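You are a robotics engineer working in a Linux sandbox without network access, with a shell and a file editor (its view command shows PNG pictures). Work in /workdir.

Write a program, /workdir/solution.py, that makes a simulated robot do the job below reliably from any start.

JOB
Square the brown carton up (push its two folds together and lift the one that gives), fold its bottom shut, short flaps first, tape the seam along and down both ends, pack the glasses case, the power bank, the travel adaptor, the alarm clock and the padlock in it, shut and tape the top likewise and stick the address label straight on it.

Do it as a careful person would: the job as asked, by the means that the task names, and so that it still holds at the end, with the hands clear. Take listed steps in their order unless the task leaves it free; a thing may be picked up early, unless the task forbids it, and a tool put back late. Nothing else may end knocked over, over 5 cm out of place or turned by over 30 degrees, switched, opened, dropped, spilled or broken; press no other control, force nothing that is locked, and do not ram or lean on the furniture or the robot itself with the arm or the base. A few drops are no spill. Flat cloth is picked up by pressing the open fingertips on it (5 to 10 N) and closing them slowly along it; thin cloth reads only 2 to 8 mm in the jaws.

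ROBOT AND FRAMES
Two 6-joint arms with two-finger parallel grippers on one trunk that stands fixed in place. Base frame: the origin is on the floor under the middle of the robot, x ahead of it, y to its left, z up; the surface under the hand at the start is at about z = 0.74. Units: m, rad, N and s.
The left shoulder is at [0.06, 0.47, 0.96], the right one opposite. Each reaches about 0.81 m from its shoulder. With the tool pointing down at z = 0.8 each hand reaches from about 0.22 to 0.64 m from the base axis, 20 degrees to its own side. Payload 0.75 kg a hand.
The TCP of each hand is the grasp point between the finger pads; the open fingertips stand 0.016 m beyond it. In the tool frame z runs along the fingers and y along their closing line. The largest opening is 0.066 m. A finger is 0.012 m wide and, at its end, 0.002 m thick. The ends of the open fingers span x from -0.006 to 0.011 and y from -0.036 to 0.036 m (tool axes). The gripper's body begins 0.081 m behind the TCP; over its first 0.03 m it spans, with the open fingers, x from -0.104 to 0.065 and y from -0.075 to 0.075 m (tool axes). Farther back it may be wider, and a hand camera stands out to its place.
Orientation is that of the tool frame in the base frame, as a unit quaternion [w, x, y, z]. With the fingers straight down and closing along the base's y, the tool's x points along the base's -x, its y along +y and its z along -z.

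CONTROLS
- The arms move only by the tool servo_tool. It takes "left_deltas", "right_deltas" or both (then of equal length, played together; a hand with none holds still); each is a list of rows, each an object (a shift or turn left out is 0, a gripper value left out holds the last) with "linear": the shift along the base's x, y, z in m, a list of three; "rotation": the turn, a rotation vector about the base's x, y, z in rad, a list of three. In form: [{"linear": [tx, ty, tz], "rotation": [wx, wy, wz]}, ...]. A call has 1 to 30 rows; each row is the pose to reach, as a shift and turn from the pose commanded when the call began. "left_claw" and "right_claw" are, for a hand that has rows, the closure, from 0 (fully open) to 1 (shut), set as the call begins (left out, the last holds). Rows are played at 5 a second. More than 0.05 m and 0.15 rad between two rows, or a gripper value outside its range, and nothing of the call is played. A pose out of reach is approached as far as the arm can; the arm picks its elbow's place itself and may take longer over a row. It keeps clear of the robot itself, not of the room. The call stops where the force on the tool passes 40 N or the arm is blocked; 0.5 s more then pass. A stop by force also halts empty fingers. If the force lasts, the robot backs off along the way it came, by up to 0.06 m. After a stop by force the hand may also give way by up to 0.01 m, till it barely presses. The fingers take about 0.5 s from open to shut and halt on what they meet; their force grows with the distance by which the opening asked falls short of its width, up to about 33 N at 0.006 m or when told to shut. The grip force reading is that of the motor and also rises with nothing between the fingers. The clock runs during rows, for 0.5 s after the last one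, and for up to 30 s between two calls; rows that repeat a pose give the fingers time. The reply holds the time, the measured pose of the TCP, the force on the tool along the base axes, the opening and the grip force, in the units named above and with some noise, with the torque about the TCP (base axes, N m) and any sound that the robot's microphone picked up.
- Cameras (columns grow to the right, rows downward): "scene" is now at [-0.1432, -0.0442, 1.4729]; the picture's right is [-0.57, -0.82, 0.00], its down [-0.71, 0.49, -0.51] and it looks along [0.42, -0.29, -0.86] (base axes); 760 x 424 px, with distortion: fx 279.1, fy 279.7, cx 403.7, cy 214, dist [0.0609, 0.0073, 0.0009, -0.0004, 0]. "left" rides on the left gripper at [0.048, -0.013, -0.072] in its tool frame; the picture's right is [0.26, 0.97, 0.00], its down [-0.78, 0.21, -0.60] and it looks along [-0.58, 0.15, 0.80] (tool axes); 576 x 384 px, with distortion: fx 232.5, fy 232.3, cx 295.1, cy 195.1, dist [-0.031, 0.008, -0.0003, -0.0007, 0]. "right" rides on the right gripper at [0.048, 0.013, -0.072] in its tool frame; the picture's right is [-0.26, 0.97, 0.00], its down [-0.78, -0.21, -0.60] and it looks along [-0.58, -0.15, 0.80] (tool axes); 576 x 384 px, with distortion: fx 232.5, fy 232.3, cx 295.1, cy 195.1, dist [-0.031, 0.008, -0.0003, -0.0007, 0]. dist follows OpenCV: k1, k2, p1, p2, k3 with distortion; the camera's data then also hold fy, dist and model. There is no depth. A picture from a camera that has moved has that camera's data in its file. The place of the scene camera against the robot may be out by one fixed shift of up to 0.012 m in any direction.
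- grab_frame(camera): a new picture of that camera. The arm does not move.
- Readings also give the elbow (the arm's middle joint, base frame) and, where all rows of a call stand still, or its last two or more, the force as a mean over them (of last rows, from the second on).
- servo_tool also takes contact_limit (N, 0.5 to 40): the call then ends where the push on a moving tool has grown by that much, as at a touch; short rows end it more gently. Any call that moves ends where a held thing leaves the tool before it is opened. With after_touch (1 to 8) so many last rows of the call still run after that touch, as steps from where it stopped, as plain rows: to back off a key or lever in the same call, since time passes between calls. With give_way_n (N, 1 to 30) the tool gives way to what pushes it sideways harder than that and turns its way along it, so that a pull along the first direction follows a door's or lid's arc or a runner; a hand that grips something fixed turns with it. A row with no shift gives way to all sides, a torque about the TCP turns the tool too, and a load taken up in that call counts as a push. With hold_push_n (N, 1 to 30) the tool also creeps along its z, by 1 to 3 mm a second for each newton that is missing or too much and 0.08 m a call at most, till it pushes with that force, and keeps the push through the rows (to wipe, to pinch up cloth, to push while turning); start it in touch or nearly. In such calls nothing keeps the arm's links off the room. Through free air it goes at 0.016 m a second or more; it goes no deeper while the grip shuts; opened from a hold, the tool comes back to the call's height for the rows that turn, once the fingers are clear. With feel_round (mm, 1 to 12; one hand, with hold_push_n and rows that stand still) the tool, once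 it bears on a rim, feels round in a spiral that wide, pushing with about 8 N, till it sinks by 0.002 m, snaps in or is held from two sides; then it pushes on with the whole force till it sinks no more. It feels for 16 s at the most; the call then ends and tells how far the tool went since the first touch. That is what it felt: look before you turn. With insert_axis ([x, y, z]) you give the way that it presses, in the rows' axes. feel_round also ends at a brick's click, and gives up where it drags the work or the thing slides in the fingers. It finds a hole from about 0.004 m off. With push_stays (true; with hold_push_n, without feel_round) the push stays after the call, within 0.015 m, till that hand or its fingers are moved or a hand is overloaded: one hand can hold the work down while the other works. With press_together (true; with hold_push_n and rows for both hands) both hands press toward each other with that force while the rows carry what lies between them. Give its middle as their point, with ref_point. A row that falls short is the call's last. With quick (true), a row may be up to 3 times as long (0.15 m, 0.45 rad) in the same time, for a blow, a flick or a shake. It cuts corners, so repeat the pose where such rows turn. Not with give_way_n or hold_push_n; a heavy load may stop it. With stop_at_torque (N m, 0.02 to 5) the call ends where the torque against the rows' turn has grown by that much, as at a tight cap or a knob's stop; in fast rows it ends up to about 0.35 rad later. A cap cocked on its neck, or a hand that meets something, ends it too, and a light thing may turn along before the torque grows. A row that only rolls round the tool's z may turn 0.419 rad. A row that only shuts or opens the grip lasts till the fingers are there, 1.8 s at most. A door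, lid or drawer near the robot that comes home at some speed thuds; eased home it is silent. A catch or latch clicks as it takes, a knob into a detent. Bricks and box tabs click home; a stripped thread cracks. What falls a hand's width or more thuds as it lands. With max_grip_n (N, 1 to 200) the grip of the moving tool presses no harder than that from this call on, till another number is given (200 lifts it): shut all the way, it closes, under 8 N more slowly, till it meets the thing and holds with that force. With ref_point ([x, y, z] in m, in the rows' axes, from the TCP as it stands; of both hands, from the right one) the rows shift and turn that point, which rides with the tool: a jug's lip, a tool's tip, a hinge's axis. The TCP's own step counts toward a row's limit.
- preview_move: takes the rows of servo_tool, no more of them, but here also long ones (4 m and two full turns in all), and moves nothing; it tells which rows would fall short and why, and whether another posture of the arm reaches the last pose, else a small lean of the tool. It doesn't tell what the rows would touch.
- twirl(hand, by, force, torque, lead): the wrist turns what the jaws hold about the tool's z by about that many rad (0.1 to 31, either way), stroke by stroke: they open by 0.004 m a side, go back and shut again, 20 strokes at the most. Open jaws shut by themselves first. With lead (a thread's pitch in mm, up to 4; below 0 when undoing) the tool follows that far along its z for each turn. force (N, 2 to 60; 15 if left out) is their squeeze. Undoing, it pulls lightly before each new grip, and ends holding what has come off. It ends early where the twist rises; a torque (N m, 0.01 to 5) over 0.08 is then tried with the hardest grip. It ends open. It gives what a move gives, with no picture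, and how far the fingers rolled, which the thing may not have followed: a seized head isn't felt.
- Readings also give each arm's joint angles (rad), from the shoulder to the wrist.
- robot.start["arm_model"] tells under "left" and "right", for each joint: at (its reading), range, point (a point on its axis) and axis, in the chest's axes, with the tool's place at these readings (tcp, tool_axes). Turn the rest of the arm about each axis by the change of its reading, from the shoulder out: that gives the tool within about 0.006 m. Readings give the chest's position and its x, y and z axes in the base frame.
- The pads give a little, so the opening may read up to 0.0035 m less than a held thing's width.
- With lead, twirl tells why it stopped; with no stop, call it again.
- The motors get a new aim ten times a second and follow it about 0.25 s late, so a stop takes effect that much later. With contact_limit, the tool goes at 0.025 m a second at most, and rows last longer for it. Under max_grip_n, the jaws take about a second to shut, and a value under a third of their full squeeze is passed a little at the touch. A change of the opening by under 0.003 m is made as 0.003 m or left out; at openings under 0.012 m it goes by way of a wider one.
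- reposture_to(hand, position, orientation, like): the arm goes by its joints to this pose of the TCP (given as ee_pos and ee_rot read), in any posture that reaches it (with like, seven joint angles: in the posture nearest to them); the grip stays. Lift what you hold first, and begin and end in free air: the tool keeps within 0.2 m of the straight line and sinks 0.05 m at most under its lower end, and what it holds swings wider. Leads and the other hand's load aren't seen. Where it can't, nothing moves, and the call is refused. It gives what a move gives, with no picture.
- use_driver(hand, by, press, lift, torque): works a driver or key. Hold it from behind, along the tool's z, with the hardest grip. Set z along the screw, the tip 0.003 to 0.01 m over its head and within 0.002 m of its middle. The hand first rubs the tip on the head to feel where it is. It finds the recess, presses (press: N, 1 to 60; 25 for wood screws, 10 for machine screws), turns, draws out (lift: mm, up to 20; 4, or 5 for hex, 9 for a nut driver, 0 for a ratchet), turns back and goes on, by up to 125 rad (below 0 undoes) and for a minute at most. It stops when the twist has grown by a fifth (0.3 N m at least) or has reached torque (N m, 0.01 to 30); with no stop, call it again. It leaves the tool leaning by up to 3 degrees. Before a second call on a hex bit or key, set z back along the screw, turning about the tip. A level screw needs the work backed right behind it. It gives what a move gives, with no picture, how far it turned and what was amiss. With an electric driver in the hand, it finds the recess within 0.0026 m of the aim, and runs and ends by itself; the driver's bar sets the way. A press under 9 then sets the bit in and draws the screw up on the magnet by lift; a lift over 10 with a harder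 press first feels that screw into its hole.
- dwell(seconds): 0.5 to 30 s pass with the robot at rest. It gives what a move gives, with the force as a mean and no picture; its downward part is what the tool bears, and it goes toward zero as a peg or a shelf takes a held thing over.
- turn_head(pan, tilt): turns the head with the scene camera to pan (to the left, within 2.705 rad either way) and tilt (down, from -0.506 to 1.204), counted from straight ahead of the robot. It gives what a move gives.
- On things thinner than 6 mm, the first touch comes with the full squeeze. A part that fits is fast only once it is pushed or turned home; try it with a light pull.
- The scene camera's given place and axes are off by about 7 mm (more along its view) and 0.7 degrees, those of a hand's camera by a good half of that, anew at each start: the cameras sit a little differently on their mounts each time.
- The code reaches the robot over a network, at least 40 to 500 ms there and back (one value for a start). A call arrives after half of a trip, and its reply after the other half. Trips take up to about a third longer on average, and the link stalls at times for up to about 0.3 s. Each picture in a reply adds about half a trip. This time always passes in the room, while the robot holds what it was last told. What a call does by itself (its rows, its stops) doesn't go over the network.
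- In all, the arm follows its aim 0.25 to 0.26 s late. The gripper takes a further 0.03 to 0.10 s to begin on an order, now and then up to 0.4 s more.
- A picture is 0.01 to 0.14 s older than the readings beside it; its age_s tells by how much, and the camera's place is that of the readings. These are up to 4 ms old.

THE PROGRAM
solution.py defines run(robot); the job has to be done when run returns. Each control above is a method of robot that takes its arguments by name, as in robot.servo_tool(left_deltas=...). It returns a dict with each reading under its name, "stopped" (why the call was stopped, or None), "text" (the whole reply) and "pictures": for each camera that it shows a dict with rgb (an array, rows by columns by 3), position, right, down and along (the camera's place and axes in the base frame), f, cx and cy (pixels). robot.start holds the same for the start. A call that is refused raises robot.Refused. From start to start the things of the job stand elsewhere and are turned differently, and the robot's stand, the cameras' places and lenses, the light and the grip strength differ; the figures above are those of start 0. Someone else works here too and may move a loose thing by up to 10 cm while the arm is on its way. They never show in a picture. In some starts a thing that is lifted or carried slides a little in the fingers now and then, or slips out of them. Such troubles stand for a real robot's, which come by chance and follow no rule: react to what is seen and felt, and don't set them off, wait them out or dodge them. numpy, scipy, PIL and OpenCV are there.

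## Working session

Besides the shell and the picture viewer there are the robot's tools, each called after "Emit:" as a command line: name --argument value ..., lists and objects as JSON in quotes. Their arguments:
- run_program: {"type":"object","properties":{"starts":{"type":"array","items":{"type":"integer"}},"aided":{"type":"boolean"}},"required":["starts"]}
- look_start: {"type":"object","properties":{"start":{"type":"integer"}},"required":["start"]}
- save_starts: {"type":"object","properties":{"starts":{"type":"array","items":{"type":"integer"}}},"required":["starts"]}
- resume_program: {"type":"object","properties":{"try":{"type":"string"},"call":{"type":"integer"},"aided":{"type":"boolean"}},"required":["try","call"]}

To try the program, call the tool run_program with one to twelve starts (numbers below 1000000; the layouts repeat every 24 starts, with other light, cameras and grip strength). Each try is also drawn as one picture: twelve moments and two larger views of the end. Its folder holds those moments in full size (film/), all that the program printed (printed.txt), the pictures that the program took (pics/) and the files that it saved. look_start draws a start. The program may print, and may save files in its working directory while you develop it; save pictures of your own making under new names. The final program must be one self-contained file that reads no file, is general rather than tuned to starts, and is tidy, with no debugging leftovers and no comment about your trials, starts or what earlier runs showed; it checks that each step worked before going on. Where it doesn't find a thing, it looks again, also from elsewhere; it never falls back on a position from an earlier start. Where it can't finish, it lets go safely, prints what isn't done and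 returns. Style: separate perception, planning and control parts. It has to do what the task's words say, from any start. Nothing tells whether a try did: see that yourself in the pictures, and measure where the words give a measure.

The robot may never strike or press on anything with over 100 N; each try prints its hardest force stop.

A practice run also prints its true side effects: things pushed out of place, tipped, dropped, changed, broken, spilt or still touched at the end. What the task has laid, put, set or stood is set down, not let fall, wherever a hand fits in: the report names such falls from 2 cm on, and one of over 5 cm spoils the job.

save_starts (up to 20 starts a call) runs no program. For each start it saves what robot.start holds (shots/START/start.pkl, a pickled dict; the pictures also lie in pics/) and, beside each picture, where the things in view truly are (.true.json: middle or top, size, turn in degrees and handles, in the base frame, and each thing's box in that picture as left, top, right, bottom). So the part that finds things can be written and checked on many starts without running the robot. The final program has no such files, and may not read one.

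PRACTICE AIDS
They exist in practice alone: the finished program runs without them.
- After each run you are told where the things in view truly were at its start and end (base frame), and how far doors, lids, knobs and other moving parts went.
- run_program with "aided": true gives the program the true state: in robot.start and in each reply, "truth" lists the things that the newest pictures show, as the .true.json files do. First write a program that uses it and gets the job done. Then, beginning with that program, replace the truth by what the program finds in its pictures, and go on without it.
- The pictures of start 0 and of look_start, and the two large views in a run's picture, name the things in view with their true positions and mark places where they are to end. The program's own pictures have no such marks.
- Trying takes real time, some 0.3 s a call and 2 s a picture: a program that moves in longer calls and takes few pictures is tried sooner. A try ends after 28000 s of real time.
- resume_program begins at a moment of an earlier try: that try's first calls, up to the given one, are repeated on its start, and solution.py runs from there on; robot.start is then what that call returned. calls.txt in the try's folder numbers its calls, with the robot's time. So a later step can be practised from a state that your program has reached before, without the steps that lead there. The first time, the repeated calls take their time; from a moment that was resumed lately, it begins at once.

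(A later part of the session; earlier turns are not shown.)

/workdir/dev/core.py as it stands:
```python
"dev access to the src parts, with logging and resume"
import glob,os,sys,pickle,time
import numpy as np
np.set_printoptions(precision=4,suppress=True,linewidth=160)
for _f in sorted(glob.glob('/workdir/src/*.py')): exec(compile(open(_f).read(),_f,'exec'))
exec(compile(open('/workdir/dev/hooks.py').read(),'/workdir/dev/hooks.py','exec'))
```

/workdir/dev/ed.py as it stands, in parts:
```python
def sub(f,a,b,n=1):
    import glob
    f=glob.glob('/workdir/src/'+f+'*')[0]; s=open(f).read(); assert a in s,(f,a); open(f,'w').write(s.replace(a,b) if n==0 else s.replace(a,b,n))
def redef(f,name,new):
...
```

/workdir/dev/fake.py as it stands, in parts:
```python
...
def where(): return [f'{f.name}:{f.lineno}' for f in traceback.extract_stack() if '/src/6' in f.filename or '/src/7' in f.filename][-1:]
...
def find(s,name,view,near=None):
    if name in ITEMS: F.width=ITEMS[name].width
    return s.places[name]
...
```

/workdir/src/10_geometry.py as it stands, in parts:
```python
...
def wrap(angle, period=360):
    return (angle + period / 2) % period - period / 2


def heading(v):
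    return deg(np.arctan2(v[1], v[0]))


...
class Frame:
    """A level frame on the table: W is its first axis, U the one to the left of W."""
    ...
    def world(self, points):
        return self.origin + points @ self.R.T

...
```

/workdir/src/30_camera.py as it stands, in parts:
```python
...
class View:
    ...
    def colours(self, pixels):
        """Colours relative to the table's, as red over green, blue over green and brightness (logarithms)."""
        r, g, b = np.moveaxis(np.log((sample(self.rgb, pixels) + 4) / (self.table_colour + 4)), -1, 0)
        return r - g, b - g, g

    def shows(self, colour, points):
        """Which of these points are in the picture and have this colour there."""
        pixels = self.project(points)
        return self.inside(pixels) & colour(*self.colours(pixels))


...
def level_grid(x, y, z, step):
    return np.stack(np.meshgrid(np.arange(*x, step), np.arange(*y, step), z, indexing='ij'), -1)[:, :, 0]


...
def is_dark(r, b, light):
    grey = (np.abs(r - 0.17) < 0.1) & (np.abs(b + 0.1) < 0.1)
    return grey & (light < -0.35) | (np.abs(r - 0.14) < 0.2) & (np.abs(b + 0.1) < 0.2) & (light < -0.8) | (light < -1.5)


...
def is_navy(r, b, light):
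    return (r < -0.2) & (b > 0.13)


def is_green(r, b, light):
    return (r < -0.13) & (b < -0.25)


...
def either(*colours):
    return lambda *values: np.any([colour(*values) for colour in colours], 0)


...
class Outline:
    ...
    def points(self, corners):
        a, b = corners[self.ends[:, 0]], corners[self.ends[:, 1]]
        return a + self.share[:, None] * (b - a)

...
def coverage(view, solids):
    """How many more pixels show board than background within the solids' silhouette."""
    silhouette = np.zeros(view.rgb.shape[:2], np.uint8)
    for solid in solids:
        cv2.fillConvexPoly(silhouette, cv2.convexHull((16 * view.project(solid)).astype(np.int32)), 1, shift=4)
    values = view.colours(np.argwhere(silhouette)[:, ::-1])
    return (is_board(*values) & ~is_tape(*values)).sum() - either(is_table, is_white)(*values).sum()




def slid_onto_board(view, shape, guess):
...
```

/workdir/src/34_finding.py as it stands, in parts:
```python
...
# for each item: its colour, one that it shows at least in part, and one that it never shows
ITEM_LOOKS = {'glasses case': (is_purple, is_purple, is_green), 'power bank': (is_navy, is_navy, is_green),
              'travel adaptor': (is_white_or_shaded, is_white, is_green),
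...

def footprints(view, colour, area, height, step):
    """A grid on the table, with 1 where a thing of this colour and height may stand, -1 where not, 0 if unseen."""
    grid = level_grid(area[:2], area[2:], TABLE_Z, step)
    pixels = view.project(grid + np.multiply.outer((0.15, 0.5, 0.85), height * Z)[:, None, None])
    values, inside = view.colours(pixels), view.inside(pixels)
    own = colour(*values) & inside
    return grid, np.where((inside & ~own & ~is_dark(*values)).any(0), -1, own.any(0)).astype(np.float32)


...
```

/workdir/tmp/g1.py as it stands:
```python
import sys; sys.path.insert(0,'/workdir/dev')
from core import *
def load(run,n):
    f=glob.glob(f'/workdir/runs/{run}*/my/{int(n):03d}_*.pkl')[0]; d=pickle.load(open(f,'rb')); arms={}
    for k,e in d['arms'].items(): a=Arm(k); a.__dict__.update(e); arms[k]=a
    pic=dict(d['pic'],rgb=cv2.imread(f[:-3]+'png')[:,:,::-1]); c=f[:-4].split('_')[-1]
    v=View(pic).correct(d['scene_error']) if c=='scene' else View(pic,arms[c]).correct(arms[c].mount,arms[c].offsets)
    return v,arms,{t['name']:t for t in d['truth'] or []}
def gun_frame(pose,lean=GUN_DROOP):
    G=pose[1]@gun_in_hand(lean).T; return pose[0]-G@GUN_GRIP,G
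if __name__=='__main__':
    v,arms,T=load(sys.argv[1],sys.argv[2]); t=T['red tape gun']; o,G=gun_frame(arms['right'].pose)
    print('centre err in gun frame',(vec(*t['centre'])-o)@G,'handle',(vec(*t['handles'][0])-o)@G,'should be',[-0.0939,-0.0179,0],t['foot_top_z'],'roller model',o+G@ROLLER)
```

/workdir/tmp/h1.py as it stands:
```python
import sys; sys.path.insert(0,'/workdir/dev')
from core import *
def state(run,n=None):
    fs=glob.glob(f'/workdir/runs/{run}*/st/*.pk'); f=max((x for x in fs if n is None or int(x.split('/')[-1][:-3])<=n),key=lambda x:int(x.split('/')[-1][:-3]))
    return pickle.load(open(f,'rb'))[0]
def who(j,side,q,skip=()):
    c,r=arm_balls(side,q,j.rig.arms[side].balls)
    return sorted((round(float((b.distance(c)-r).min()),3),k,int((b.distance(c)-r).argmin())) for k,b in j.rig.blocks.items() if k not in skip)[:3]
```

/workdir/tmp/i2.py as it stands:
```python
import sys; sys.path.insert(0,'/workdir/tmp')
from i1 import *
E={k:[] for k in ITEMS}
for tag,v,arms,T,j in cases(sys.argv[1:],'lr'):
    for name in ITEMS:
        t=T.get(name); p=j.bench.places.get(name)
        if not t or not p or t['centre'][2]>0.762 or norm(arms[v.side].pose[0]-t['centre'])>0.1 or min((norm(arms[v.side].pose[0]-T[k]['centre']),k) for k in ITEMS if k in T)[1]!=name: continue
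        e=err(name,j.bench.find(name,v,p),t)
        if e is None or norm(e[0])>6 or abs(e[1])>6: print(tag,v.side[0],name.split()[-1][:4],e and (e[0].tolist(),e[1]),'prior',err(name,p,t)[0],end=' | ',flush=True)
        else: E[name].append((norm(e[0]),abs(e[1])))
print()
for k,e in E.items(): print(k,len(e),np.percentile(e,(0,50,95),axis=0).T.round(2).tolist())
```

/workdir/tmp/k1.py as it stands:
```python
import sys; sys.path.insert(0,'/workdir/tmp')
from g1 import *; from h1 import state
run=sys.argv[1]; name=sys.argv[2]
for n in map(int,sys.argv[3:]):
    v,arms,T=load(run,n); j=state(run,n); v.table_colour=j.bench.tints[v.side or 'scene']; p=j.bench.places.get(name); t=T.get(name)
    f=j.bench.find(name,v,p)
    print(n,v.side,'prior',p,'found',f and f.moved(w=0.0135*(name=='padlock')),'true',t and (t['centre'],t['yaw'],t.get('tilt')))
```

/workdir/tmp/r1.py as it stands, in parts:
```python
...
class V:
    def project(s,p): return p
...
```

View /workdir/tmp/v.png

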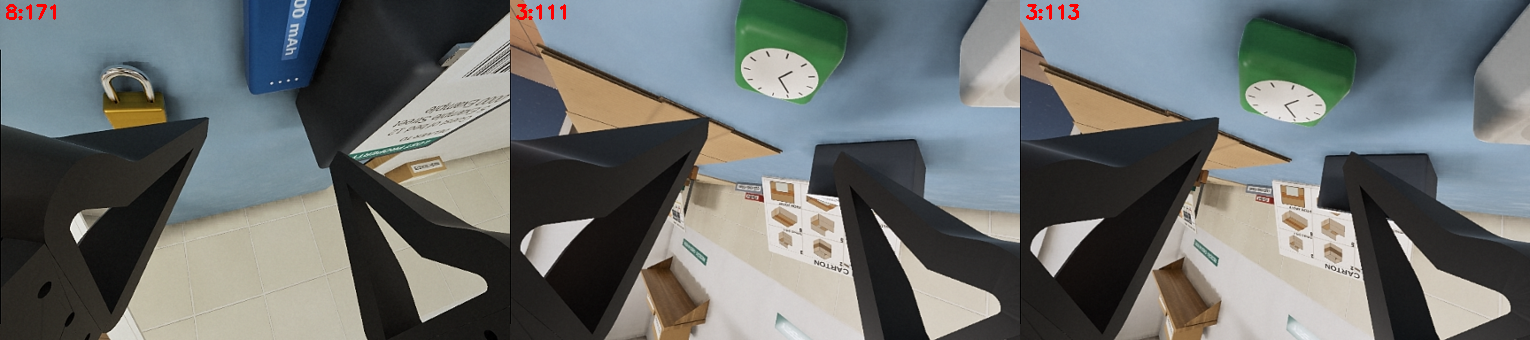

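```bash
cd /workdir; python3 tmp/k1.py 115_start3 "alarm clock" 109 111 113; cat > tmp/k3.py <<'E'
import sys; sys.path.insert(0,'/workdir/tmp')
from g1 import *; from h1 import state
ims=[]
for a in sys.argv[1:]:
    run,n,name=a.split(':'); name=[k for k in ITEMS if name in k][0]; n=int(n)
    v,arms,T=load(run,n); j=state(run,n); v.table_colour=j.bench.tints[v.side or 'scene']; t=T[name]; p=j.bench.places[name]
    area=j.bench.area(p,0.11+ITEMS[name].length/2)
    g,own=footprints(v,ITEM_LOOKS[name][0],area,ITEMS[name].height,0.003)
    im=cv2.resize(np.dstack([(own*127+128).astype(np.uint8)]*3),None,fx=3,fy=3,interpolation=0)
    f=j.bench.find(name,v,p)
    for F,c in((Frame(*t['centre'][:2],t['yaw']),(0,255,0)),(f,(0,0,255))):
        if F:
            L,W=ITEMS[name][:2]; P=F.world(np.array([(a*L/2,b*W/2,0) for a,b in((1,1),(1,-1),(-1,-1),(-1,1))]))
            cv2.polylines(im,[((P[:,1::-1]-area[[2,0]])/0.001).astype(np.int32)],1,c)
    ims.append(cv2.resize(im,(320,320)))
cv2.imwrite('tmp/v.png',np.hstack(ims))
E
python3 tmp/k3.py 115_start8:171:bank 115_start8:173:bank 115_start3:113:clock 115_start3:487:bank
```

```text
Traceback (most recent call last):
  File "/workdir/tmp/k1.py", line 5, in <module>
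    v,arms,T=load(run,n); j=state(run,n); v.table_colour=j.bench.tints[v.side or 'scene']; p=j.bench.places.get(name); t=T.get(name)
             ~~~~^^^^^^^
  File "/workdir/tmp/g1.py", line 4, in load
    f=glob.glob(f'/workdir/runs/{run}*/my/{int(n):03d}_*.pkl')[0]; d=pickle.load(open(f,'rb')); arms={}
      ~~~~~~~~~~~~~~~~~~~~~~~~~~~~~~~~~~~~~~~~~~~~~~~~~~~~~~~~^^^
IndexError: list index out of range
```

View /workdir/tmp/v.png

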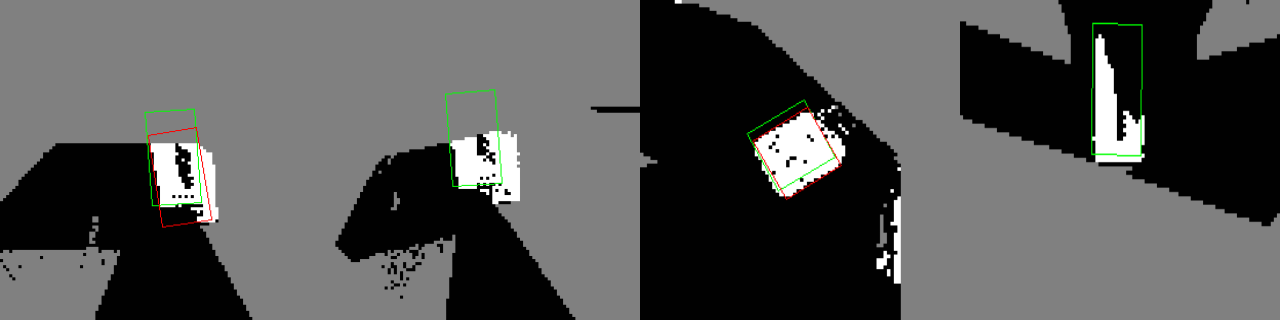

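```bash
cd /workdir; grep -B22 "missed the alarm" runs/115_start3/log.txt | grep MOVE; cat > tmp/k4.py <<'E'
import sys; sys.path.insert(0,'/workdir/tmp')
from g1 import *; from h1 import *
for run,n,side in (('115_start3',114,'left'),('115_start8',155,'left')):
    j=state(run,n); a=j.rig.arms[side]
    print(who(j,side,a.posture), who(j,side,a.reading+a.offsets)); print({k:j.bench.places[k] for k in ITEMS}); print(a.posture)
v,arms,T=load('115_start3',113); print({k:(T[k]['centre'],T[k]['yaw'],T[k].get('size')) for k in ITEMS if k in T})
E
python3 tmp/k4.py
```

```text
MOVE alarm clock ('right', (0, 75, 0, 0), (0.4400, -0.0800, 30.0))
MOVE alarm clock ('left', (270, 45, 0, 0), (0.5400, 0.1200, 30.0))
[(-0.002, 'table', 0), (-0.0, 'alarm clock', 1), (0.008, 'travel adaptor', 6)] [(0.001, 'alarm clock', 1), (0.025, 'table', 0), (0.025, 'travel adaptor', 6)]
{'glasses case': (0.4000, -0.9200, 0.0), 'power bank': (0.4000, 0.1200, 0.0), 'travel adaptor': (0.4800, 0.0200, 60.0), 'alarm clock': (0.4375, -0.0768, 31.2), 'padlock': (0.5942, 0.0633, 340.4)}
[ 0.9509  0.998   1.2066  0.333   0.1617 -0.3817]
[(-0.005, 'table', 1), (-0.001, 'power bank', 1), (0.001, 'feeder', 6)] [(0.002, 'power bank', 1), (0.003, 'table', 1), (0.005, 'feeder', 4)]
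{'glasses case': (0.3600, 0.3200, 90.0), 'power bank': (0.5038, 0.0969, 174.5), 'travel adaptor': (0.3000, -0.6000, 90.0), 'alarm clock': (0.5200, -0.8000, 30.0), 'padlock': (0.5671, 0.0106, 335.6)}
[ 0.8638  1.0911  0.8981 -0.7074  1.1051  0.9771]
{'glasses case': ([0.393, -0.925, 0.757], 0.0, [0.14, 0.052, 0.034]), 'power bank': ([0.398, 0.12, 0.751], -180.0, [0.092, 0.048, 0.022]), 'travel adaptor': ([0.474, 0.019, 0.759], 60.0, [0.048, 0.048, 0.038]), 'alarm clock': ([0.431, -0.082, 0.752], -60.0, [0.056, 0.054, 0.025]), 'padlock': ([0.603, 0.049, 0.749], -107.0, [0.038, 0.064, 0.018])}
```

```bash
cd /workdir; awk '/^WHERE 182 /,/^WHERE 4[0-9][0-9] /' runs/115_start8/log.txt | grep -E "^(MOVE|clear|WHERE|make|   >>)" | cut -c1-170 | head -24; awk '/^WHERE 182 /,/^WHERE 238 /' runs/115_start8/log.txt | grep -E "^\[" | sed -n 10,42p | cut -c1-100
```

```text
WHERE 182 Trouble attempt:19 make_room:201 repeat:28 <genexpr>:28 attempt:19 clear_next:209 <genexpr>:209 put_aside:219 carry:169 take:126
MOVE power bank None
   >> 203 right hand out of reach, approached as far as the arm can: row 4 (row 4: joint 4, 6 at its end (1 is at the shoulder); short by 0.016 m and 0.07 rad)
clear_next: an arm fell short
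WHERE 203 Stopped attempt:19 clear_next:205 relocate:109 withdraw:69 travel:222 play:151
   >> 210 right hand out of reach, approached as far as the arm can: row 18 (row 18: the arm can't take that pose from this posture; short by 0.007 m and 0.035 
   >> 217 right hand out of reach, approached as far as the arm can: row 2 (row 2: the arm can't take that pose from this posture; short by 0.009 m and 0.07 rad
MOVE power bank None
   >> 238 right hand out of reach, approached as far as the arm can: row 4 (row 4: joint 4, 6 at its end (1 is at the shoulder); short by 0.016 m and 0.07 rad)
clear_next: an arm fell short
WHERE 238 Stopped attempt:19 clear_next:205 relocate:109 withdraw:69 travel:222 play:151
   >> 245 right hand out of reach, approached as far as the arm can: row 18 (row 18: the arm can't take that pose from this posture; short by 0.009 m and 0.052 
   >> 252 right hand out of reach, approached as far as the arm can: row 2 (row 2: the arm can't take that pose from this posture; short by 0.013 m and 0.087 ra
MOVE power bank None
   >> 273 right hand out of reach, approached as far as the arm can: row 4 (row 4: joint 4, 6 at its end (1 is at the shoulder); short by 0.016 m and 0.07 rad)
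clear_next: an arm fell short
WHERE 273 Stopped attempt:19 clear_next:205 relocate:109 withdraw:69 travel:222 play:151
   >> 280 right hand out of reach, approached as far as the arm can: row 18 (row 18: the arm can't take that pose from this posture; short by 0.009 m and 0.052 
   >> 287 right hand out of reach, approached as far as the arm can: row 2 (row 2: the arm can't take that pose from this posture; short by 0.008 m and 0.052 ra
   >> 294 right hand out of reach, approached as far as the arm can: row 2 (row 2: the arm can't take that pose from this posture; short by 0.008 m and 0.07 rad
MOVE power bank None
   >> 315 right hand out of reach, approached as far as the arm can: row 4 (row 4: joint 4, 6 at its end (1 is at the shoulder); short by 0.016 m and 0.07 rad)
clear_next: an arm fell short
WHERE 315 Stopped attempt:19 clear_next:205 relocate:109 withdraw:69 travel:222 play:151
[191 t=483] r p=[ 0.176 -0.616  1.09 ] e=[0 0 1] re=[0 0 0] f=[ 2 -3  5] op=0.066
[192 t=485] l p=[0.176 0.616 1.089] e=[0 0 0] re=[0 0 0] f=[1 0 1] op=0.0658
[193 t=486] r p=[ 0.176 -0.616  1.089] e=[0 0 0] re=[0 0 0] f=[ 1 -4  4] op=0.066
[195 t=506] r p=[0.513 0.111 0.818] e=[-3  4  3] re=[0 0 0] f=[-12 -14   4] op=0.0
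[196 t=508] r p=[0.514 0.11  0.779] e=[-2  3  4] re=[0 0 0] f=[-13 -14   6] op=0.0
[197 t=509] r p=[0.513 0.108 0.772] e=[-3  0 -4] re=[0 0 0] f=[-3 -4  6] op=0.0
[198 t=512] r p=[0.487 0.056 0.754] e=[ -4  -8 -21] re=[-2  1 -1] f=[ 12  13 -10] op=0.0
[199 t=513] r p=[0.489 0.06  0.768] e=[-2 -4 -7] re=[-1  0  0] f=[ 2  1 -8] op=0.0
[200 t=516] r p=[0.493 0.068 0.83 ] e=[2 4 5] re=[ 2 -2  0] f=[ 5 14 -9] op=0.0
[201 t=517] l p=[0.175 0.616 1.089] e=[ 0  0 -1] re=[0 0 0] f=[-1  0  0] op=0.0658
[202 t=524] r p=[ 0.266 -0.712  1.123] e=[ 90 -96  33] re=[-24   2  -9] f=[ 6 -3  3] op=0.066
[203 t=526] r p=[ 0.178 -0.624  1.09 ] e=[ 2 -8  1] re=[-1  3 -2] f=[ 4 -3  3] op=0.066
[204 t=527] l p=[0.175 0.616 1.089] e=[ 0  0 -1] re=[0 0 0] f=[ 0 -1  0] op=0.0658
[204 t=527] r p=[ 0.178 -0.624  1.09 ] e=[0 1 0] re=[0 0 0] f=[ 5 -4  3] op=0.066
[205 t=529] l p=[0.175 0.616 1.089] e=[ 0  0 -1] re=[0 0 0] f=[0 0 0] op=0.0658
[206 t=531] l p=[0.168 0.605 1.166] e=[ 1  0 -1] re=[0 0 0] f=[-2 -2 -8] op=0.0658
[207 t=532] r p=[ 0.178 -0.623  1.089] e=[ 0  1 -1] re=[0 0 0] f=[ 2 -2  2] op=0.066
[208 t=534] r p=[ 0.17  -0.611  1.166] e=[-2  2 -2] re=[0 0 0] f=[-3  2 -7] op=0.066
[209 t=535] l p=[0.175 0.615 1.092] e=[-1  0  2] re=[0 0 0] f=[3 3 6] op=0.0658
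[210 t=540] r p=[ 0.254 -0.708  1.378] e=[ 78 -92 289] re=[-69 -55  -1] f=[ 5 -3  4] op=0.066
[211 t=541] l p=[0.175 0.615 1.09 ] e=[ 0 -1  0] re=[0 0 0] f=[2 2 4] op=0.0658
[211 t=541] r p=[ 0.254 -0.707  1.378] e=[0 1 0] re=[0 0 0] f=[ 5 -3  4] op=0.066
[212 t=543] l p=[0.175 0.615 1.09 ] e=[ 0 -1  0] re=[0 0 0] f=[2 2 4] op=0.0658
[213 t=544] l p=[0.168 0.605 1.166] e=[ 1  0 -1] re=[0 0 0] f=[-2 -2 -8] op=0.0658
[214 t=546] r p=[ 0.254 -0.707  1.377] e=[ 0  1 -1] re=[0 0 0] f=[ 4 -2  3] op=0.066
[215 t=548] r p=[ 0.232 -0.675  1.403] e=[ 1  3 -2] re=[0 0 1] f=[ 1 -1 -6] op=0.066
[216 t=549] l p=[0.177 0.615 1.092] e=[ 1 -1  3] re=[0 0 0] f=[4 3 5] op=0.0658
[217 t=550] r p=[ 0.239 -0.664  1.419] e=[ 63 -49 329] re=[-73 -61   3] f=[-1  0  5] op=0.066
[218 t=551] l p=[0.177 0.615 1.091] e=[1 0 1] re=[0 0 0] f=[2 3 4] op=0.0658
[218 t=551] r p=[ 0.239 -0.664  1.418] e=[1 1 0] re=[0 0 0] f=[0 0 2] op=0.066
[219 t=553] l p=[0.177 0.615 1.09 ] e=[ 1 -1  1] re=[0 0 0] f=[2 3 4] op=0.0658
[220 t=555] l p=[0.167 0.605 1.167] e=[0 0 0] re=[0 0 0] f=[-1 -4 -8] op=0.0658
[221 t=556] r p=[ 0.24  -0.664  1.417] e=[ 1  0 -1] re=[0 0 0] f=[0 0 2] op=0.066
```

```bash
cd /workdir; cat > tmp/k5.py <<'E'
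import sys; sys.path.insert(0,'/workdir/tmp')
from g1 import *
for d in sorted(glob.glob('runs/11[2-5]*')):
    out=[]; last=None
    for f in sorted(glob.glob(d+'/my/*_scene.pkl'))[:70]:
        dd=pickle.load(open(f,'rb')); T={t['name']:t for t in dd['truth'] or []}; t=T.get('red tape gun'); e=dd['arms']['right']
        if not t: continue
        n=os.path.basename(f)[:3]
        if e['taken'] and e['taken'][0]=='gun':
            a=Arm('right'); a.__dict__.update(e); o,G=gun_frame(a.pose)
            out.append(f"{n} held {(((vec(*t['centre'])-o)@G)*1000).round().astype(int)}")
        else:
            c=vec(*t['centre'])
            if last is not None and norm(c-last[0])>0.002: out.append(f"{n} moved {((c-last[0])@last[1].R*1000).round().astype(int)} yaw {wrap(t['yaw']-last[2]):.0f} tilt {t.get('tilt')}")
            last=c,Frame(0,0,heading(c-vec(*t['handles'][0]))-10.8),t['yaw']
    if out: print(d[5:],'; '.join(out))
E
python3 tmp/k5.py; for s in 1 2; do grep -E -B4 -A1 "left the tool|leaves|slipped" runs/115_start$s/log.txt | head -7 | cut -c1-200; done
```

```text
112_start14 281 held [3 4 9]; 591 moved [7 0 0] yaw 1 tilt 0
112_start16 309 held [ 4 -3 -6]
113_start3 289 held [1 1 2]
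113_start5 282 held [-1  0  3]; 326 held [-1  1  4]; 386 held [0 1 5]
113_start6 311 held [1 3 0]
115_start1 298 held [ 7  0 -4]
115_start2 332 held [ 1  2 -6]
115_start3 306 held [ 2 -1  5]
115_start4 318 held [1 0 3]
115_start5 272 held [0 2 5]
115_start6 266 held [ 3  3 -1]
115_start7 282 held [ 1 -2  5]; 643 held [ 1 -2  5]
[333 t=770] l p=[ 0.432 -0.097  0.95 ] e=[0 0 4] re=[0 0 0] f=[-3  3  5] op=0.0134
[334 t=772] l p=[ 0.401 -0.047  0.985] e=[-1 -1 -2] re=[0 0 0] f=[  9 -10  -4] op=0.0134
[335 t=775] r p=[ 0.553 -0.442  1.107] e=[ 90 381 295] re=[-79 -24  97] f=[-5  1 -3] op=0.0
   >> 335 heard: thud
   >> 335 stopped in row 10 (right hand): the held thing left the tool; the commanded pose is now the measured one
tape_shut: stopped in row 10 (right hand): the held thing left the tool; the commanded pose is now the measured one
WHERE 335 Stopped attempt:19 tape_shut:142 set_down:156 travel:222 play:151
[54 t=153] r p=[0.36  0.018 0.814] e=[0 2 5] re=[0 0 1] f=[-5 -7  3] op=0.0661
[56 t=155] r p=[0.358 0.016 0.761] e=[-2  0  2] re=[0 0 0] f=[-5 -7  6] op=0.0658
[57 t=157] r p=[0.358 0.017 0.761] e=[-2  1  2] re=[0 0 0] f=[ -9 -16   6] op=0.0473
[58 t=159] r p=[0.358 0.015 0.813] e=[-2  0 -1] re=[0 0 0] f=[4 7 0] op=0.0
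   >> 58 stopped in row 4 (right hand): the held thing left the tool; the commanded pose is now the measured one
clear_next: stopped in row 4 (right hand): the held thing left the tool; the commanded pose is now the measured one
WHERE 58 Stopped attempt:19 clear_next:209 <genexpr>:209 put_aside:219 carry:169 take:145 move:171 play:151
```

```bash
cd /workdir; cat > tmp/k6.py <<'E'
import sys; sys.path.insert(0,'/workdir/tmp')
from g1 import *
ims=[]
for d in ('115_start1','115_start2','112_start16'):
    fs=sorted(glob.glob(f'runs/{d}/my/*_scene.pkl'),key=lambda f:int(os.path.basename(f).split('_')[0])); f=fs[-1]
    dd=pickle.load(open(f,'rb')); T={t['name']:t for t in dd['truth']}; print(d,f[-14:],{k:v for k,v in T['red tape gun'].items() if k not in('name','box')} if 'red tape gun' in T else None)
    i=cv2.imread(f[:-3]+'png')[90:330,360:720]; ims.append(cv2.resize(i,(540,360),interpolation=cv2.INTER_CUBIC))
cv2.imwrite('tmp/v.png',np.hstack(ims))
E
python3 tmp/k6.py; grep -E -B2 -A1 "left the tool" runs/115_start2/log.txt | tail -7 | cut -c1-120;  grep -E -B2 -A1 "left the tool" runs/112_start16/log.txt | tail -7 | cut -c1-120; grep -il "gun" runs/115_start1/*.txt; ls runs/115_start1
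```

```text
115_start1 /409_scene.pkl None
115_start2 /453_scene.pkl None
112_start16 /909_scene.pkl None
[60 t=161] l p=[0.175 0.615 1.088] e=[0 0 0] re=[0 0 0] f=[1 1 1] op=0.0661
--
[392 t=846] r p=[ 0.585 -0.537  1.021] e=[ 83 246 209] re=[-50 -18  65] f=[ 3 -1  1] op=0.0
   >> 392 heard: thud
   >> 392 stopped in row 17 (right hand): the held thing left the tool; the commanded pose is now the measured one
tape_shut: stopped in row 17 (right hand): the held thing left the tool; the commanded pose is now the measured one
WHERE 392 Stopped attempt:19 tape_shut:142 set_down:156 travel:222 play:151
[496 t=1192] l p=[0.175 0.616 1.089] e=[ 0  1 -1] re=[0 0 0] f=[0 0 0] op=0.066
--
[531 t=1260] r p=[ 0.481 -0.783  0.76 ] e=[1 1 1] re=[0 0 0] f=[-8  5  4] op=0.0473
[532 t=1262] r p=[ 0.482 -0.783  0.813] e=[ 1  0 -1] re=[0 0 0] f=[ 8 -6  0] op=0.0
   >> 532 stopped in row 4 (right hand): the held thing left the tool; the commanded pose is now the measured one
pack_next: stopped in row 4 (right hand): the held thing left the tool; the commanded pose is now the measured one
[533 t=1264] l p=[0.175 0.616 1.089] e=[ 0  0 -1] re=[0 0 0] f=[0 0 0] op=0.066
runs/115_start1/log.txt
calls.txt
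film
film.png
log.txt
my
pics
printed.txt
solution.py
st
```

View /workdir/tmp/v.png

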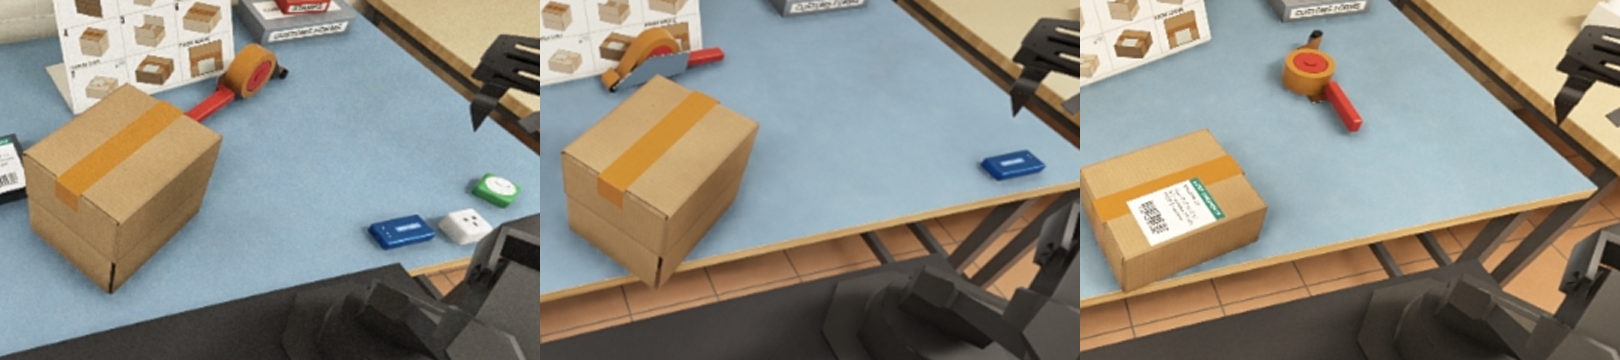

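```bash
cd /workdir; sed -n 298,300p runs/115_start1/calls.txt | cut -c1-400; cat runs/115_start1/printed.txt | head -5; for s in 1 2 4 7; do grep -E "op=0.02[12]" runs/115_start$s/log.txt | grep " r p" | awk '{print $NF}' | uniq -c | tr '\n' ' ' | cut -c1-300; echo; done; cat dev/fake.py | head -60
```

```text
298 701.4 s grab_frame
299 702.8 s servo_tool
300 704.4 s servo_tool
     10 op=0.0218       2 op=0.0221       1 op=0.022      16 op=0.0218       1 op=0.022       3 op=0.0221       1 op=0.0218 

     10 op=0.0217       8 op=0.022      32 op=0.0217       1 op=0.022       1 op=0.0217       5 op=0.022 

    111 op=0.0219 

     11 op=0.0218       4 op=0.0219      25 op=0.0218       5 op=0.0219      13 op=0.0218       4 op=0.0219      15 op=0.0218       5 op=0.0219       3 op=0.0218 

"kinematic rehearsal: perfect robot, perception replaced by the bench's own record"
from core import *
import core,traceback
class FR:
    class Refused(Exception): pass
    start=pickle.load(open('/workdir/shots/14/start.pkl','rb'))
class F: t=0; calls=0; log=[]
def call(s,name,**kw):
    F.t+=0.8; F.calls+=1
    for k,h in s.arms.items():
        h.reading=h.posture-h.offsets; h.read_position=forward(k,h.reading)[0]
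        if k+'_claw' in kw: h.opening=max(0.066*(1-kw[k+'_claw']),F.width*(kw[k+'_claw']==1 and 'max_grip_n' in kw))
        if k+'_deltas' in kw:
            p=ZERO;Q=np.eye(3); F.t+=0.2*len(kw[k+'_deltas'])/(1+('left_deltas' in kw and 'right_deltas' in kw))
            for d in kw[k+'_deltas']:
                p2=vec(*d['linear']);Q2=spin(vec(*d['rotation']))
                if norm(p2-p)>0.05 or norm(rotvec_of(Q2@Q.T))>0.15: print('STEP',where(),end=' ')
                p,Q=p2,Q2
    return {'stopped':None,'text':'','pictures':FR.start['pictures']}
def where(): return [f'{f.name}:{f.lineno}' for f in traceback.extract_stack() if '/src/6' in f.filename or '/src/7' in f.filename][-1:]
Rig.call=call; core.save=lambda r:None; F.width=0.04
_play=Rig.play
def play(s,paths,*a,**k):
    for side,p in paths.items():
        sl=slack(np.r_[[s.arms[side].posture],p])
        if sl<-0.02: print(f'SLACK {sl:.2f} {side}',where(),end=' ')
    return _play(s,paths,*a,**k)
Rig.play=play
def find(s,name,view,near=None):
    if name in ITEMS: F.width=ITEMS[name].width
    return s.places[name]
Bench.find=find; Bench.look=lambda s,c='scene':None
def job_for(n,cls):
    L=pickle.load(open('/workdir/tmp/layouts.pk','rb'))[n]; j=cls(FR()); b=j.bench; b.table=L['table']; F.t=F.calls=0
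    for k,a in j.rig.arms.items(): a.posture=AWAY.copy(); a.reading=AWAY.copy(); a.settle()
    for k,f in {**L['items'],'gun':L['gun'],'label':L['label']}.items(): b.note(k,f)
    b.note('carton',L['flat'],lying_carton(L['flat'],2)); j.rig.blocks['card']=L['card']
    f=f'/workdir/tmp/plan{n}.pk'
    if os.path.exists(f) and os.path.getmtime(f)>max(os.path.getmtime(x) for x in glob.glob('/workdir/src/4[24]*')): j.plan=pickle.load(open(f,'rb'))
    else: j.plan=plan_sites(b.table,b.fixed_blocks(),j.carton,b.places['label']); pickle.dump(j.plan,open(f,'wb'))
    return j
_pm=core._plan_move
def pm(name,*a):
    c=_pm(name,*a); print(f'{name.split()[-1][:4]}:'+(f'{c.side[0]}{c.hold[1]}/{c.hold[2]}{"o"*bool(c.hold[3])}>({c.spot.x:.2f},{c.spot.y:.2f})' if c else 'None'),end=' '); return c
core.plan_move=pm
_d=pickle.load(open(glob.glob('/workdir/runs/113_start6/my/*scene.pkl')[0],'rb'))
def in_view(s,*blocks):
    points = SPOTS * (1, 1, 0) + (TABLE_Z + 0.015) * Z + 0.025 * np.array([X, -X, Y, -Y])[:, None]
    v=View(dict(_d['pic'],rgb=np.zeros((424,760,3))))
    return (in_sight(v.position, points, [s.rig.blocks['feeder'], s.rig.blocks['carton'], *blocks])&v.inside(v.project(points))).all(0)
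Bench.in_view=in_view
```

```bash
cd /workdir; cat dev/ed.py; cat > tmp/e1.py <<'E'
import sys; sys.path.insert(0,'/workdir/dev')
from ed import *
# perception
sub('30',"def is_green(r, b, light):","def is_navy_or_its_gloss(r, b, light):\n    return is_navy(r, b, light) | (r < -0.1) & (b > -0.05) & (light > -0.05)\n\n\ndef is_green(r, b, light):")
sub('30',"either(is_table, is_white)(*values).sum()\n\n\n\n","either(is_table, is_white)(*values).sum()\n\n")
sub('34',"'power bank': (is_navy, is_navy, is_green),","'power bank': (is_navy_or_its_gloss, is_navy, is_green),")
redef('34','footprints','''def footprints(view, colour, area, height, step):
    """A grid on the table, with 1 where a thing of this colour and height may stand, -1 where not, 0 if unseen."""
    grid = level_grid(area[:2], area[2:], TABLE_Z, step)
    pixels = view.project(grid + np.multiply.outer((0.15, 0.5, 0.85), height * Z)[:, None, None])
    values, inside = view.colours(pixels), view.inside(pixels)
    own = np.array([morphed(level, cv2.MORPH_CLOSE, 0.012 / step) for level in colour(*values) & inside])
    return grid, np.where((inside & ~own & ~is_dark(*values)).any(0), -1, own.mean(0) ** 0.5).astype(np.float32)
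''')
redef('34','patches','''def morphed(mask, kind, width):
    """A mask with its gaps closed or its strips removed, up to a width in cells."""
    disc = cv2.getStructuringElement(cv2.MORPH_ELLIPSE, (int(width) | 1,) * 2)
    return cv2.morphologyEx(mask.astype(np.uint8), kind, disc, borderType=cv2.BORDER_CONSTANT, borderValue=0) > 0


def patches(view, colour, z, area, step=0.003, closing=0.0, opening=0.006):
    """The patches of a colour on the level z, without gaps and strips up to a width; largest first, as points."""
    grid = level_grid(area[:2], area[2:], z, step)
    mask = morphed(morphed(view.shows(colour, grid), cv2.MORPH_CLOSE, closing / step), cv2.MORPH_OPEN, opening / step)
    _, labels, stats, _ = cv2.connectedComponentsWithStats(mask.astype(np.uint8), connectivity=4)
    return [grid[labels == 1 + i] for i in np.argsort(-stats[1:, cv2.CC_STAT_AREA])[:30]]
''')
E
cp -r src tmp/src_c16; python3 tmp/i2.py 115_start[1-7] 2>&1 | cut -c1-1500; python3 tmp/e1.py;  python3 tmp/i2.py 115_start[1-7] 2>&1 | cut -c1-1500
```

```text
def sub(f,a,b,n=1):
    import glob
    f=glob.glob('/workdir/src/'+f+'*')[0]; s=open(f).read(); assert a in s,(f,a); open(f,'w').write(s.replace(a,b) if n==0 else s.replace(a,b,n))
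def redef(f,name,new):
    "replace a top-level def/class or a method"
    import glob,re
    f=glob.glob('/workdir/src/'+f+'*')[0]; L=open(f).read().split('\n')
    i=[k for k,l in enumerate(L) if re.match(r'\s*(def|class) '+name+r'\b',l)][0]; ind=len(L[i])-len(L[i].lstrip()); j=i+1
    while j<len(L) and (not L[j].strip() or len(L[j])-len(L[j].lstrip())>ind): j+=1
    while not L[j-1].strip(): j-=1
    if not new:
        while j<len(L) and not L[j].strip(): j+=1
    open(f,'w').write('\n'.join(L[:i]+(new.strip('\n').split('\n') if new else [])+L[j:]))
115.2:053 r bank ([1, -6], -1) prior [ 4 -7] | 115.2:055 r bank ([1, -6], -1) prior [ 1 -6] | 115.2:090 l adap ([6, 5], 0) prior [7 5] | 115.2:092 l adap ([5, 5], -1) prior [6 5] | 115.2:105 l case ([-9, -1], 0) prior [-6  3] | 115.2:107 l case ([-7, -1], 0) prior [-9 -1] | 115.2:120 r cloc ([7, 0], 0) prior [7 3] | 115.2:122 r cloc ([7, 2], 0) prior [7 0] | 115.2:135 l cloc ([8, 1], -2) prior [5 3] | 115.2:137 l cloc ([8, 4], -1) prior [8 1] | 115.2:150 r padl ([-8, -4], 3) prior [-4  9] | 115.2:152 r padl ([-8, -4], -1) prior [-8 -4] | 115.3:081 r adap ([6, -3], 0) prior [ 7 -1] | 115.3:096 r cloc ([-1, 8], 0) prior [-3  9] | 115.3:098 r cloc ([-1, 8], 0) prior [-1  8] | 115.3:111 l cloc ([-5, 7], 0) prior [3 9] | 115.3:113 l cloc ([-1, 8], 1) prior [-5  7] | 115.3:135 l cloc ([2, 6], 0) prior [1 5] | 115.3:427 r case ([8, 2], 0) prior [7 5] | 115.3:429 r case ([7, 3], 0) prior [8 2] | 115.3:487 r bank None prior [-6 -3] | 115.3:505 r bank None prior [-6 -3] | 115.3:523 r bank None prior [-6 -3] | 115.3:541 r bank None prior [-6 -3] | 115.3:568 r bank None prior [-6 -3] | 115.3:586 r bank None prior [-6 -3] | 115.3:604 r bank None prior [-6 -3] | 115.3:622 r bank None prior [-6 -3] | 115.3:649 r bank None prior [-6 -3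] | 115.3:667 r bank None prior [-6 -3] | 115.3:685 r bank None prior [-6 -3] | 115.3:703 r bank None prior [-6 -3] | 115.3:730 r bank None prior [-6 -3] | 115.3:748 r bank None prior [-6 -3] | 115.3:766 r bank None prior [-6 -3] | 115.3:784 r bank None prior [
glasses case 19 [[0.0, 3.61, 5.08], [0.0, 0.0, 1.0]]
power bank 35 [[2.0, 3.61, 5.03], [0.0, 0.0, 1.0]]
travel adaptor 18 [[2.0, 3.16, 5.45], [0.0, 0.0, 1.0]]
alarm clock 17 [[1.0, 2.83, 5.39], [0.0, 0.0, 2.2]]
padlock 11 [[1.0, 3.16, 5.24], [0.0, 0.0, 1.0]]
115.2:053 r bank ([1, -6], -1) prior [ 4 -7] | 115.2:055 r bank ([1, -6], -1) prior [ 1 -6] | 115.2:090 l adap ([6, 5], 0) prior [7 5] | 115.2:092 l adap ([5, 5], -1) prior [6 5] | 115.2:105 l case ([-9, -1], 0) prior [-6  3] | 115.2:107 l case ([-7, -1], 0) prior [-9 -1] | 115.2:120 r cloc ([7, 0], 0) prior [7 3] | 115.2:122 r cloc ([7, 2], 0) prior [7 0] | 115.2:135 l cloc ([8, 1], -2) prior [5 3] | 115.2:137 l cloc ([8, 4], -1) prior [8 1] | 115.2:150 r padl ([-8, -4], 3) prior [-4  9] | 115.2:152 r padl ([-8, -4], -1) prior [-8 -4] | 115.3:081 r adap ([6, -3], 0) prior [ 7 -1] | 115.3:096 r cloc ([-1, 8], 0) prior [-3  9] | 115.3:098 r cloc ([-1, 8], 0) prior [-1  8] | 115.3:111 l cloc ([-5, 7], 0) prior [3 9] | 115.3:113 l cloc ([-2, 8], 0) prior [-5  7] | 115.3:135 l cloc ([2, 6], 0) prior [1 5] | 115.3:427 r case ([8, 2], 0) prior [7 5] | 115.3:429 r case ([7, 3], 0) prior [8 2] | 115.3:586 r bank ([-6, -1], 0) prior [-6 -3] | 115.3:604 r bank ([-6, -1], 0) prior [-6 -3] | 115.3:649 r bank ([-6, -1], 0) prior [-6 -3] | 115.3:685 r bank ([-6, -1], 0) prior [-6 -3] | 115.3:730 r bank ([-6, -1], 0) prior [-6 -3] | 115.3:766 r bank ([-6, -1], 0) prior [-6 -3] | 115.4:553 r padl ([0, -8], 0) prior [-1  0] | 115.6:368 l case ([1, -7], 0) prior [ 0 -6] | 115.6:370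 l case ([2, -7], 0) prior [ 1 -7] | 115.6:386 r case ([4, -5], 0) prior [ 3 -5] | 115.6:420 r bank ([4, 8], -1) prior [ 7 11] | 115.6:514 l padl ([3, 7], 0) prior [2 8] | 115.6:516 l padl ([3, 7], -1) prior [3 7] | 
glasses case 19 [[0.0, 3.61, 5.08], [0.0, 0.0, 1.0]]
power bank 48 [[2.0, 4.12, 5.39], [0.0, 0.0, 1.0]]
travel adaptor 18 [[2.0, 3.16, 5.45], [0.0, 0.0, 1.0]]
alarm clock 17 [[1.0, 2.83, 5.39], [0.0, 0.0, 2.2]]
padlock 11 [[1.0, 3.16, 5.24], [0.0, 0.0, 1.0]]
```

```bash
cd /workdir; python3 tmp/k1.py 115_start8 "power bank" 152 154 171 173; (timeout 550 python3 tmp/i1.py 115_start[1-7] 113 2>&1 | cut -c1-900) 
```

```text
152 left prior (0.5050, 0.0956, 172.6) found (0.5030, 0.0970, 174.6) true ([0.502, 0.092, 0.751], -6.0, 0)
154 left prior (0.5030, 0.0970, 174.6) found (0.5038, 0.0969, 174.5) true ([0.502, 0.092, 0.751], -6.0, 0)
171 left prior (0.5038, 0.0969, 174.5) found (0.5023, 0.1131, 8.6) true ([0.503, 0.11, 0.751], 4.0, 0)
173 left prior (0.5226, 0.1160, 189.0) found (0.5380, 0.1336, 46.8) true ([0.503, 0.11, 0.751], 4.0, 0)
115.2:087 bank [0.356, -0.936] (array([  7, -14]), -1) | 115.2:102 bank [0.356, -0.936] (array([  7, -14]), -1) | 115.2:117 bank [0.356, -0.936] (array([  7, -13]), 0) | 115.2:132 bank [0.356, -0.936] (array([  7, -14]), -1) | 115.2:147 bank [0.356, -0.936] (array([  7, -14]), -1) | 115.2:162 bank [0.356, -0.936] (array([  7, -14]), -1) | 115.3:500 padl [0.603, 0.049] (array([-12,  13]), 8) | 115.4:131 padl [0.327, -0.968] (array([-2,  0]), -21) | 115.4:146 padl [0.327, -0.968] (array([-3, -2]), -20) | 115.4:445 padl [0.327, -0.968] (array([-3, -1]), -21) | 115.4:462 padl [0.327, -0.968] (array([-5,  1]), -15) | 115.7:112 padl [0.483, -0.828] (array([-14, -23]), 7) | 115.7:406 padl [0.483, -0.828] (array([-15, -23]), 7) | 115.7:423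 padl [0.483, -0.828] (array([-14, -23]), 7) | 115.7:439 padl [0.483, -0.828] (array([-15, -23]), 2) | 115.7:456 padl [0.483, -0.828] (array([-14, -23]), 2) | 
glasses case 69 [[1.0, 5.1, 7.07], [0.0, 1.0, 2.0]]
power bank 69 [[1.0, 5.66, 8.25], [0.0, 0.0, 2.0]]
travel adaptor 90 [[1.0, 5.1, 8.41], [0.0, 1.0, 3.55]]
alarm clock 96 [[1.0, 5.1, 10.09], [0.0, 1.0, 7.0]]
padlock 83 [[1.0, 7.62, 11.05], [0.0, 3.0, 9.0]]
```

```bash
cd /workdir; cat src/44_sites.py | sed -n 1,125p
```

```text
# ======================================================================== planning: where the carton is worked on

class Stage:
    """What one stage of the work needs: the hands' motions, and room and table for the carton, in its frame."""

    def __init__(self, motions, body, feet):
        self.motions = [(side, *stacked(filled_in(poses, 0.04, 0.16))) for side, poses in motions]
        self.body, self.feet = body, np.array([(w, u, TABLE_Z) for w, u in feet])

    def __add__(self, other):
        both = Stage([], np.r_[self.body, other.body], np.r_[self.feet, other.feet][:, :2])
        both.motions = self.motions + other.motions
        return both

    def rate(self, sites, table, blocks, floor=-0.5):
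        """For sites (x, y, yaw), how well the stage can be done there: 1 is amply, 0 barely."""
        R, origin = about(2, rad(sites[:, 2])), np.c_[sites[:, :2], np.zeros(len(sites))]
        feet = origin[:, None] + self.feet @ R.swapaxes(1, 2)
        score = -Block(BASE, table[:2], table[2:4], (0, 2)).distance(feet).max(1) / 0.02
        live = score > floor
        body = origin[live, None] + self.body @ R[live].swapaxes(1, 2)
        score[live] = np.minimum(score[live], np.min([block.distance(body).min(1) for block in blocks], 0) / 0.02)
        for clear in (False, True):
            for side, p, axes in self.motions:
                live = score > floor
                room, paths = best_postures(side, origin[live, None] + p @ R[live].swapaxes(1, 2), R[live, None] @ axes)
                rating = clearance(side, paths, hand_balls(), blocks).min(1) / 0.015 if clear else room / 0.15
                score[live] = np.minimum(score[live], rating)
        return score

    def swept(self, site):
        """Balls (x, y, z, radius) that the carton and the arms pass through at a site."""
        balls = [np.c_[site.world(self.body), np.full(len(self.body), 0.015)]]
        for side, p, axes in self.motions:
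            centres, radii = arm_balls(side, best_postures(side, site.world(p), site.R @ axes)[1], hand_balls())
            balls.append(np.c_[centres.reshape(-1, 3), np.tile(radii, len(centres))])
        return np.concatenate(balls)


def slab(w, u, z, step=0.03):
    """Points that fill a level rectangle."""
    ws, us = (np.linspace(low, high, int((high - low) / step) + 2) for low, high in (w, u))
    return np.array([(a, b, z) for a in ws for b in us])


FOOTPRINT = slab((-0.102, 0.102), (-0.129, 0.129), TABLE_Z + 0.01)
FLAT_PRINT = slab((-0.148, 0.148), (-0.32, 0.13), TABLE_Z + 0.01)
TUBE_HULL = np.r_[tuple(slab((-0.148, 0.148), (-0.129, 0.129), z) for z in (-0.102, 0, 0.102))]
HALF_SHUT_HULL = np.r_[tuple(slab((-0.102, 0.102), (-0.129, 0.129), z) for z in (-0.157, -0.06, 0.04))]
STANDING_FEET = ((-0.06, -0.12), (-0.06, 0.12))


def squaring_stage():
    rising = [at_rising_fold(2, 0.02)] + [raising_fold(shear) for shear, _, _ in SQUARING] + [at_rising_fold(140, 0.06)]
    motions = [('left', [shifted(at_low_fold(0.02), 0.04 * Z), at_low_fold(), LEFT_ASIDE]), ('right', rising)]
    motions += [(side, [shifted(standing_up(*step, end), -0.06 * Y) for step in ((0, 0.84),) + STANDING_UP[:2]])
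                for side, end in END_OF.items()]
    return Stage(motions, FLAT_PRINT, ((-0.06, -0.32), (-0.06, 0.14)))


def standing_up_stage():
    return Stage([(side, [standing_up(*step, end) for step in STANDING_UP] + [standing_up(*STANDING_UP[-1], end, 0.03)])
                  for side, end in END_OF.items()], FOOTPRINT, STANDING_FEET)


def closing_stage(top):
    motions = [(side, [on_short_flap(end, 0, top, 0.03)] + [on_short_flap(end, angle, top) for angle in (0, 60, most)])
               for side, end, most in (('left', 1, 100), ('right', -1, 118))]
    motions += [('left', [pinching(side, 0, top, 0.15)] + [pinching(side, angle, top) for angle in (0, 40, 78)])
                for side in (1, -1)]
    return Stage(motions + [('right', [fork(top, 0.1), fork(top, 0)])], FOOTPRINT, ((-0.07, -0.11), (-0.07, 0.11)))


def taping_stage(top):
    return Stage([('right', taping_way(top) + [taping(0.165, -0.037, -35, top)]), ('left', holding_way(top)),
                  ('right', [pressing_near_flap(40, top, 0.04), pressing_near_flap(90, top)])],
                 FOOTPRINT, ((-0.09, 0), (-0.03, 0.06)) if top == HIGH_TOP else ((-0.05, -0.02), (-0.04, 0.06)))


def gun_stage():
    return Stage([('right', [at_gun(back=0.08), at_gun(), at_gun(GUN_DROOP)])], slab((-0.15, 0.16), (-0.06, 0.06), GUN_Z), ())


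def turning_stage():
    return Stage([(side, [turning_over(*TURNING_OVER[0], end, 0.03)] + [turning_over(*step, end) for step in TURNING_OVER])
                  for side, end in END_OF.items()], FOOTPRINT, STANDING_FEET)


def packing_stage():
    return Stage([('right', stowing(name)) for name in ITEMS], FOOTPRINT, STANDING_FEET)


class LabellingStage(Stage):
    """The left hand comes to the label as far askew as it needs to, and the carton has to keep out of its way."""

    def __init__(self, label):
        options = {skew: best_postures('left', *stacked(filled_in(label.poses(peeling(skew))))) for skew in range(0, -45, -5)}
        self.skew = max(options, key=lambda skew: min(options[skew][0], 0.2) + skew / 400)
        self.at_feeder = arm_balls('left', options[self.skew][1], hand_balls(MAX_OPENING / 2))
        dabs = [dabbing(LABEL_SPOT.at(w, u, 0), gap) for w, u, gap in ((0.06, 0.03, 0.05), (0.06, 0.03, 0), (-0.06, -0.03, 0))]
        motions = [(side, [beside_standing(LOW_TOP, end, gap) for gap in (0.035, 0)]) for side, end in END_OF.items()]
        super().__init__(motions + [('left', laying(self.skew) + leaving_label(self.skew)), ('right', dabs)],
                         FOOTPRINT, STANDING_FEET)

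    def rate(self, sites, table, blocks, floor=-0.5):
        score, (centres, radii) = super().rate(sites, table, blocks, floor), self.at_feeder
        for number in np.flatnonzero(score > floor):
            carton = Block(Frame(*sites[number]), (-0.102, 0.102), (-0.129, 0.129), (0, LOW_TOP))
            score[number] = min(score[number], (carton.distance(centres) - radii).min() / 0.003)
        return score


SITES = np.stack(np.meshgrid(np.arange(0.3, 0.58, 0.01), np.arange(-0.42, -0.05, 0.015), np.arange(-10, 55, 4)), -1)


def choose_site(stage, table, blocks, near):
    """The best site for a stage, also if the carton is a little off it; among ample ones, the nearest to a frame."""
    sites = SITES.reshape(-1, 3)
    for floor in (0.3, -0.5, -9):
        score = np.maximum(stage.rate(sites, table, blocks, floor), floor).reshape(SITES.shape[:-1])
        if score.max() > floor + 0.5:
            break
    merit = np.minimum(score, 1) + np.minimum(minimum_filter(score, 3), 0.7)
    return Frame(*sites[np.argmax(merit.ravel() - 2 * norm((sites - near.numbers) * (1, 1, 0.003), axis=1))])
```

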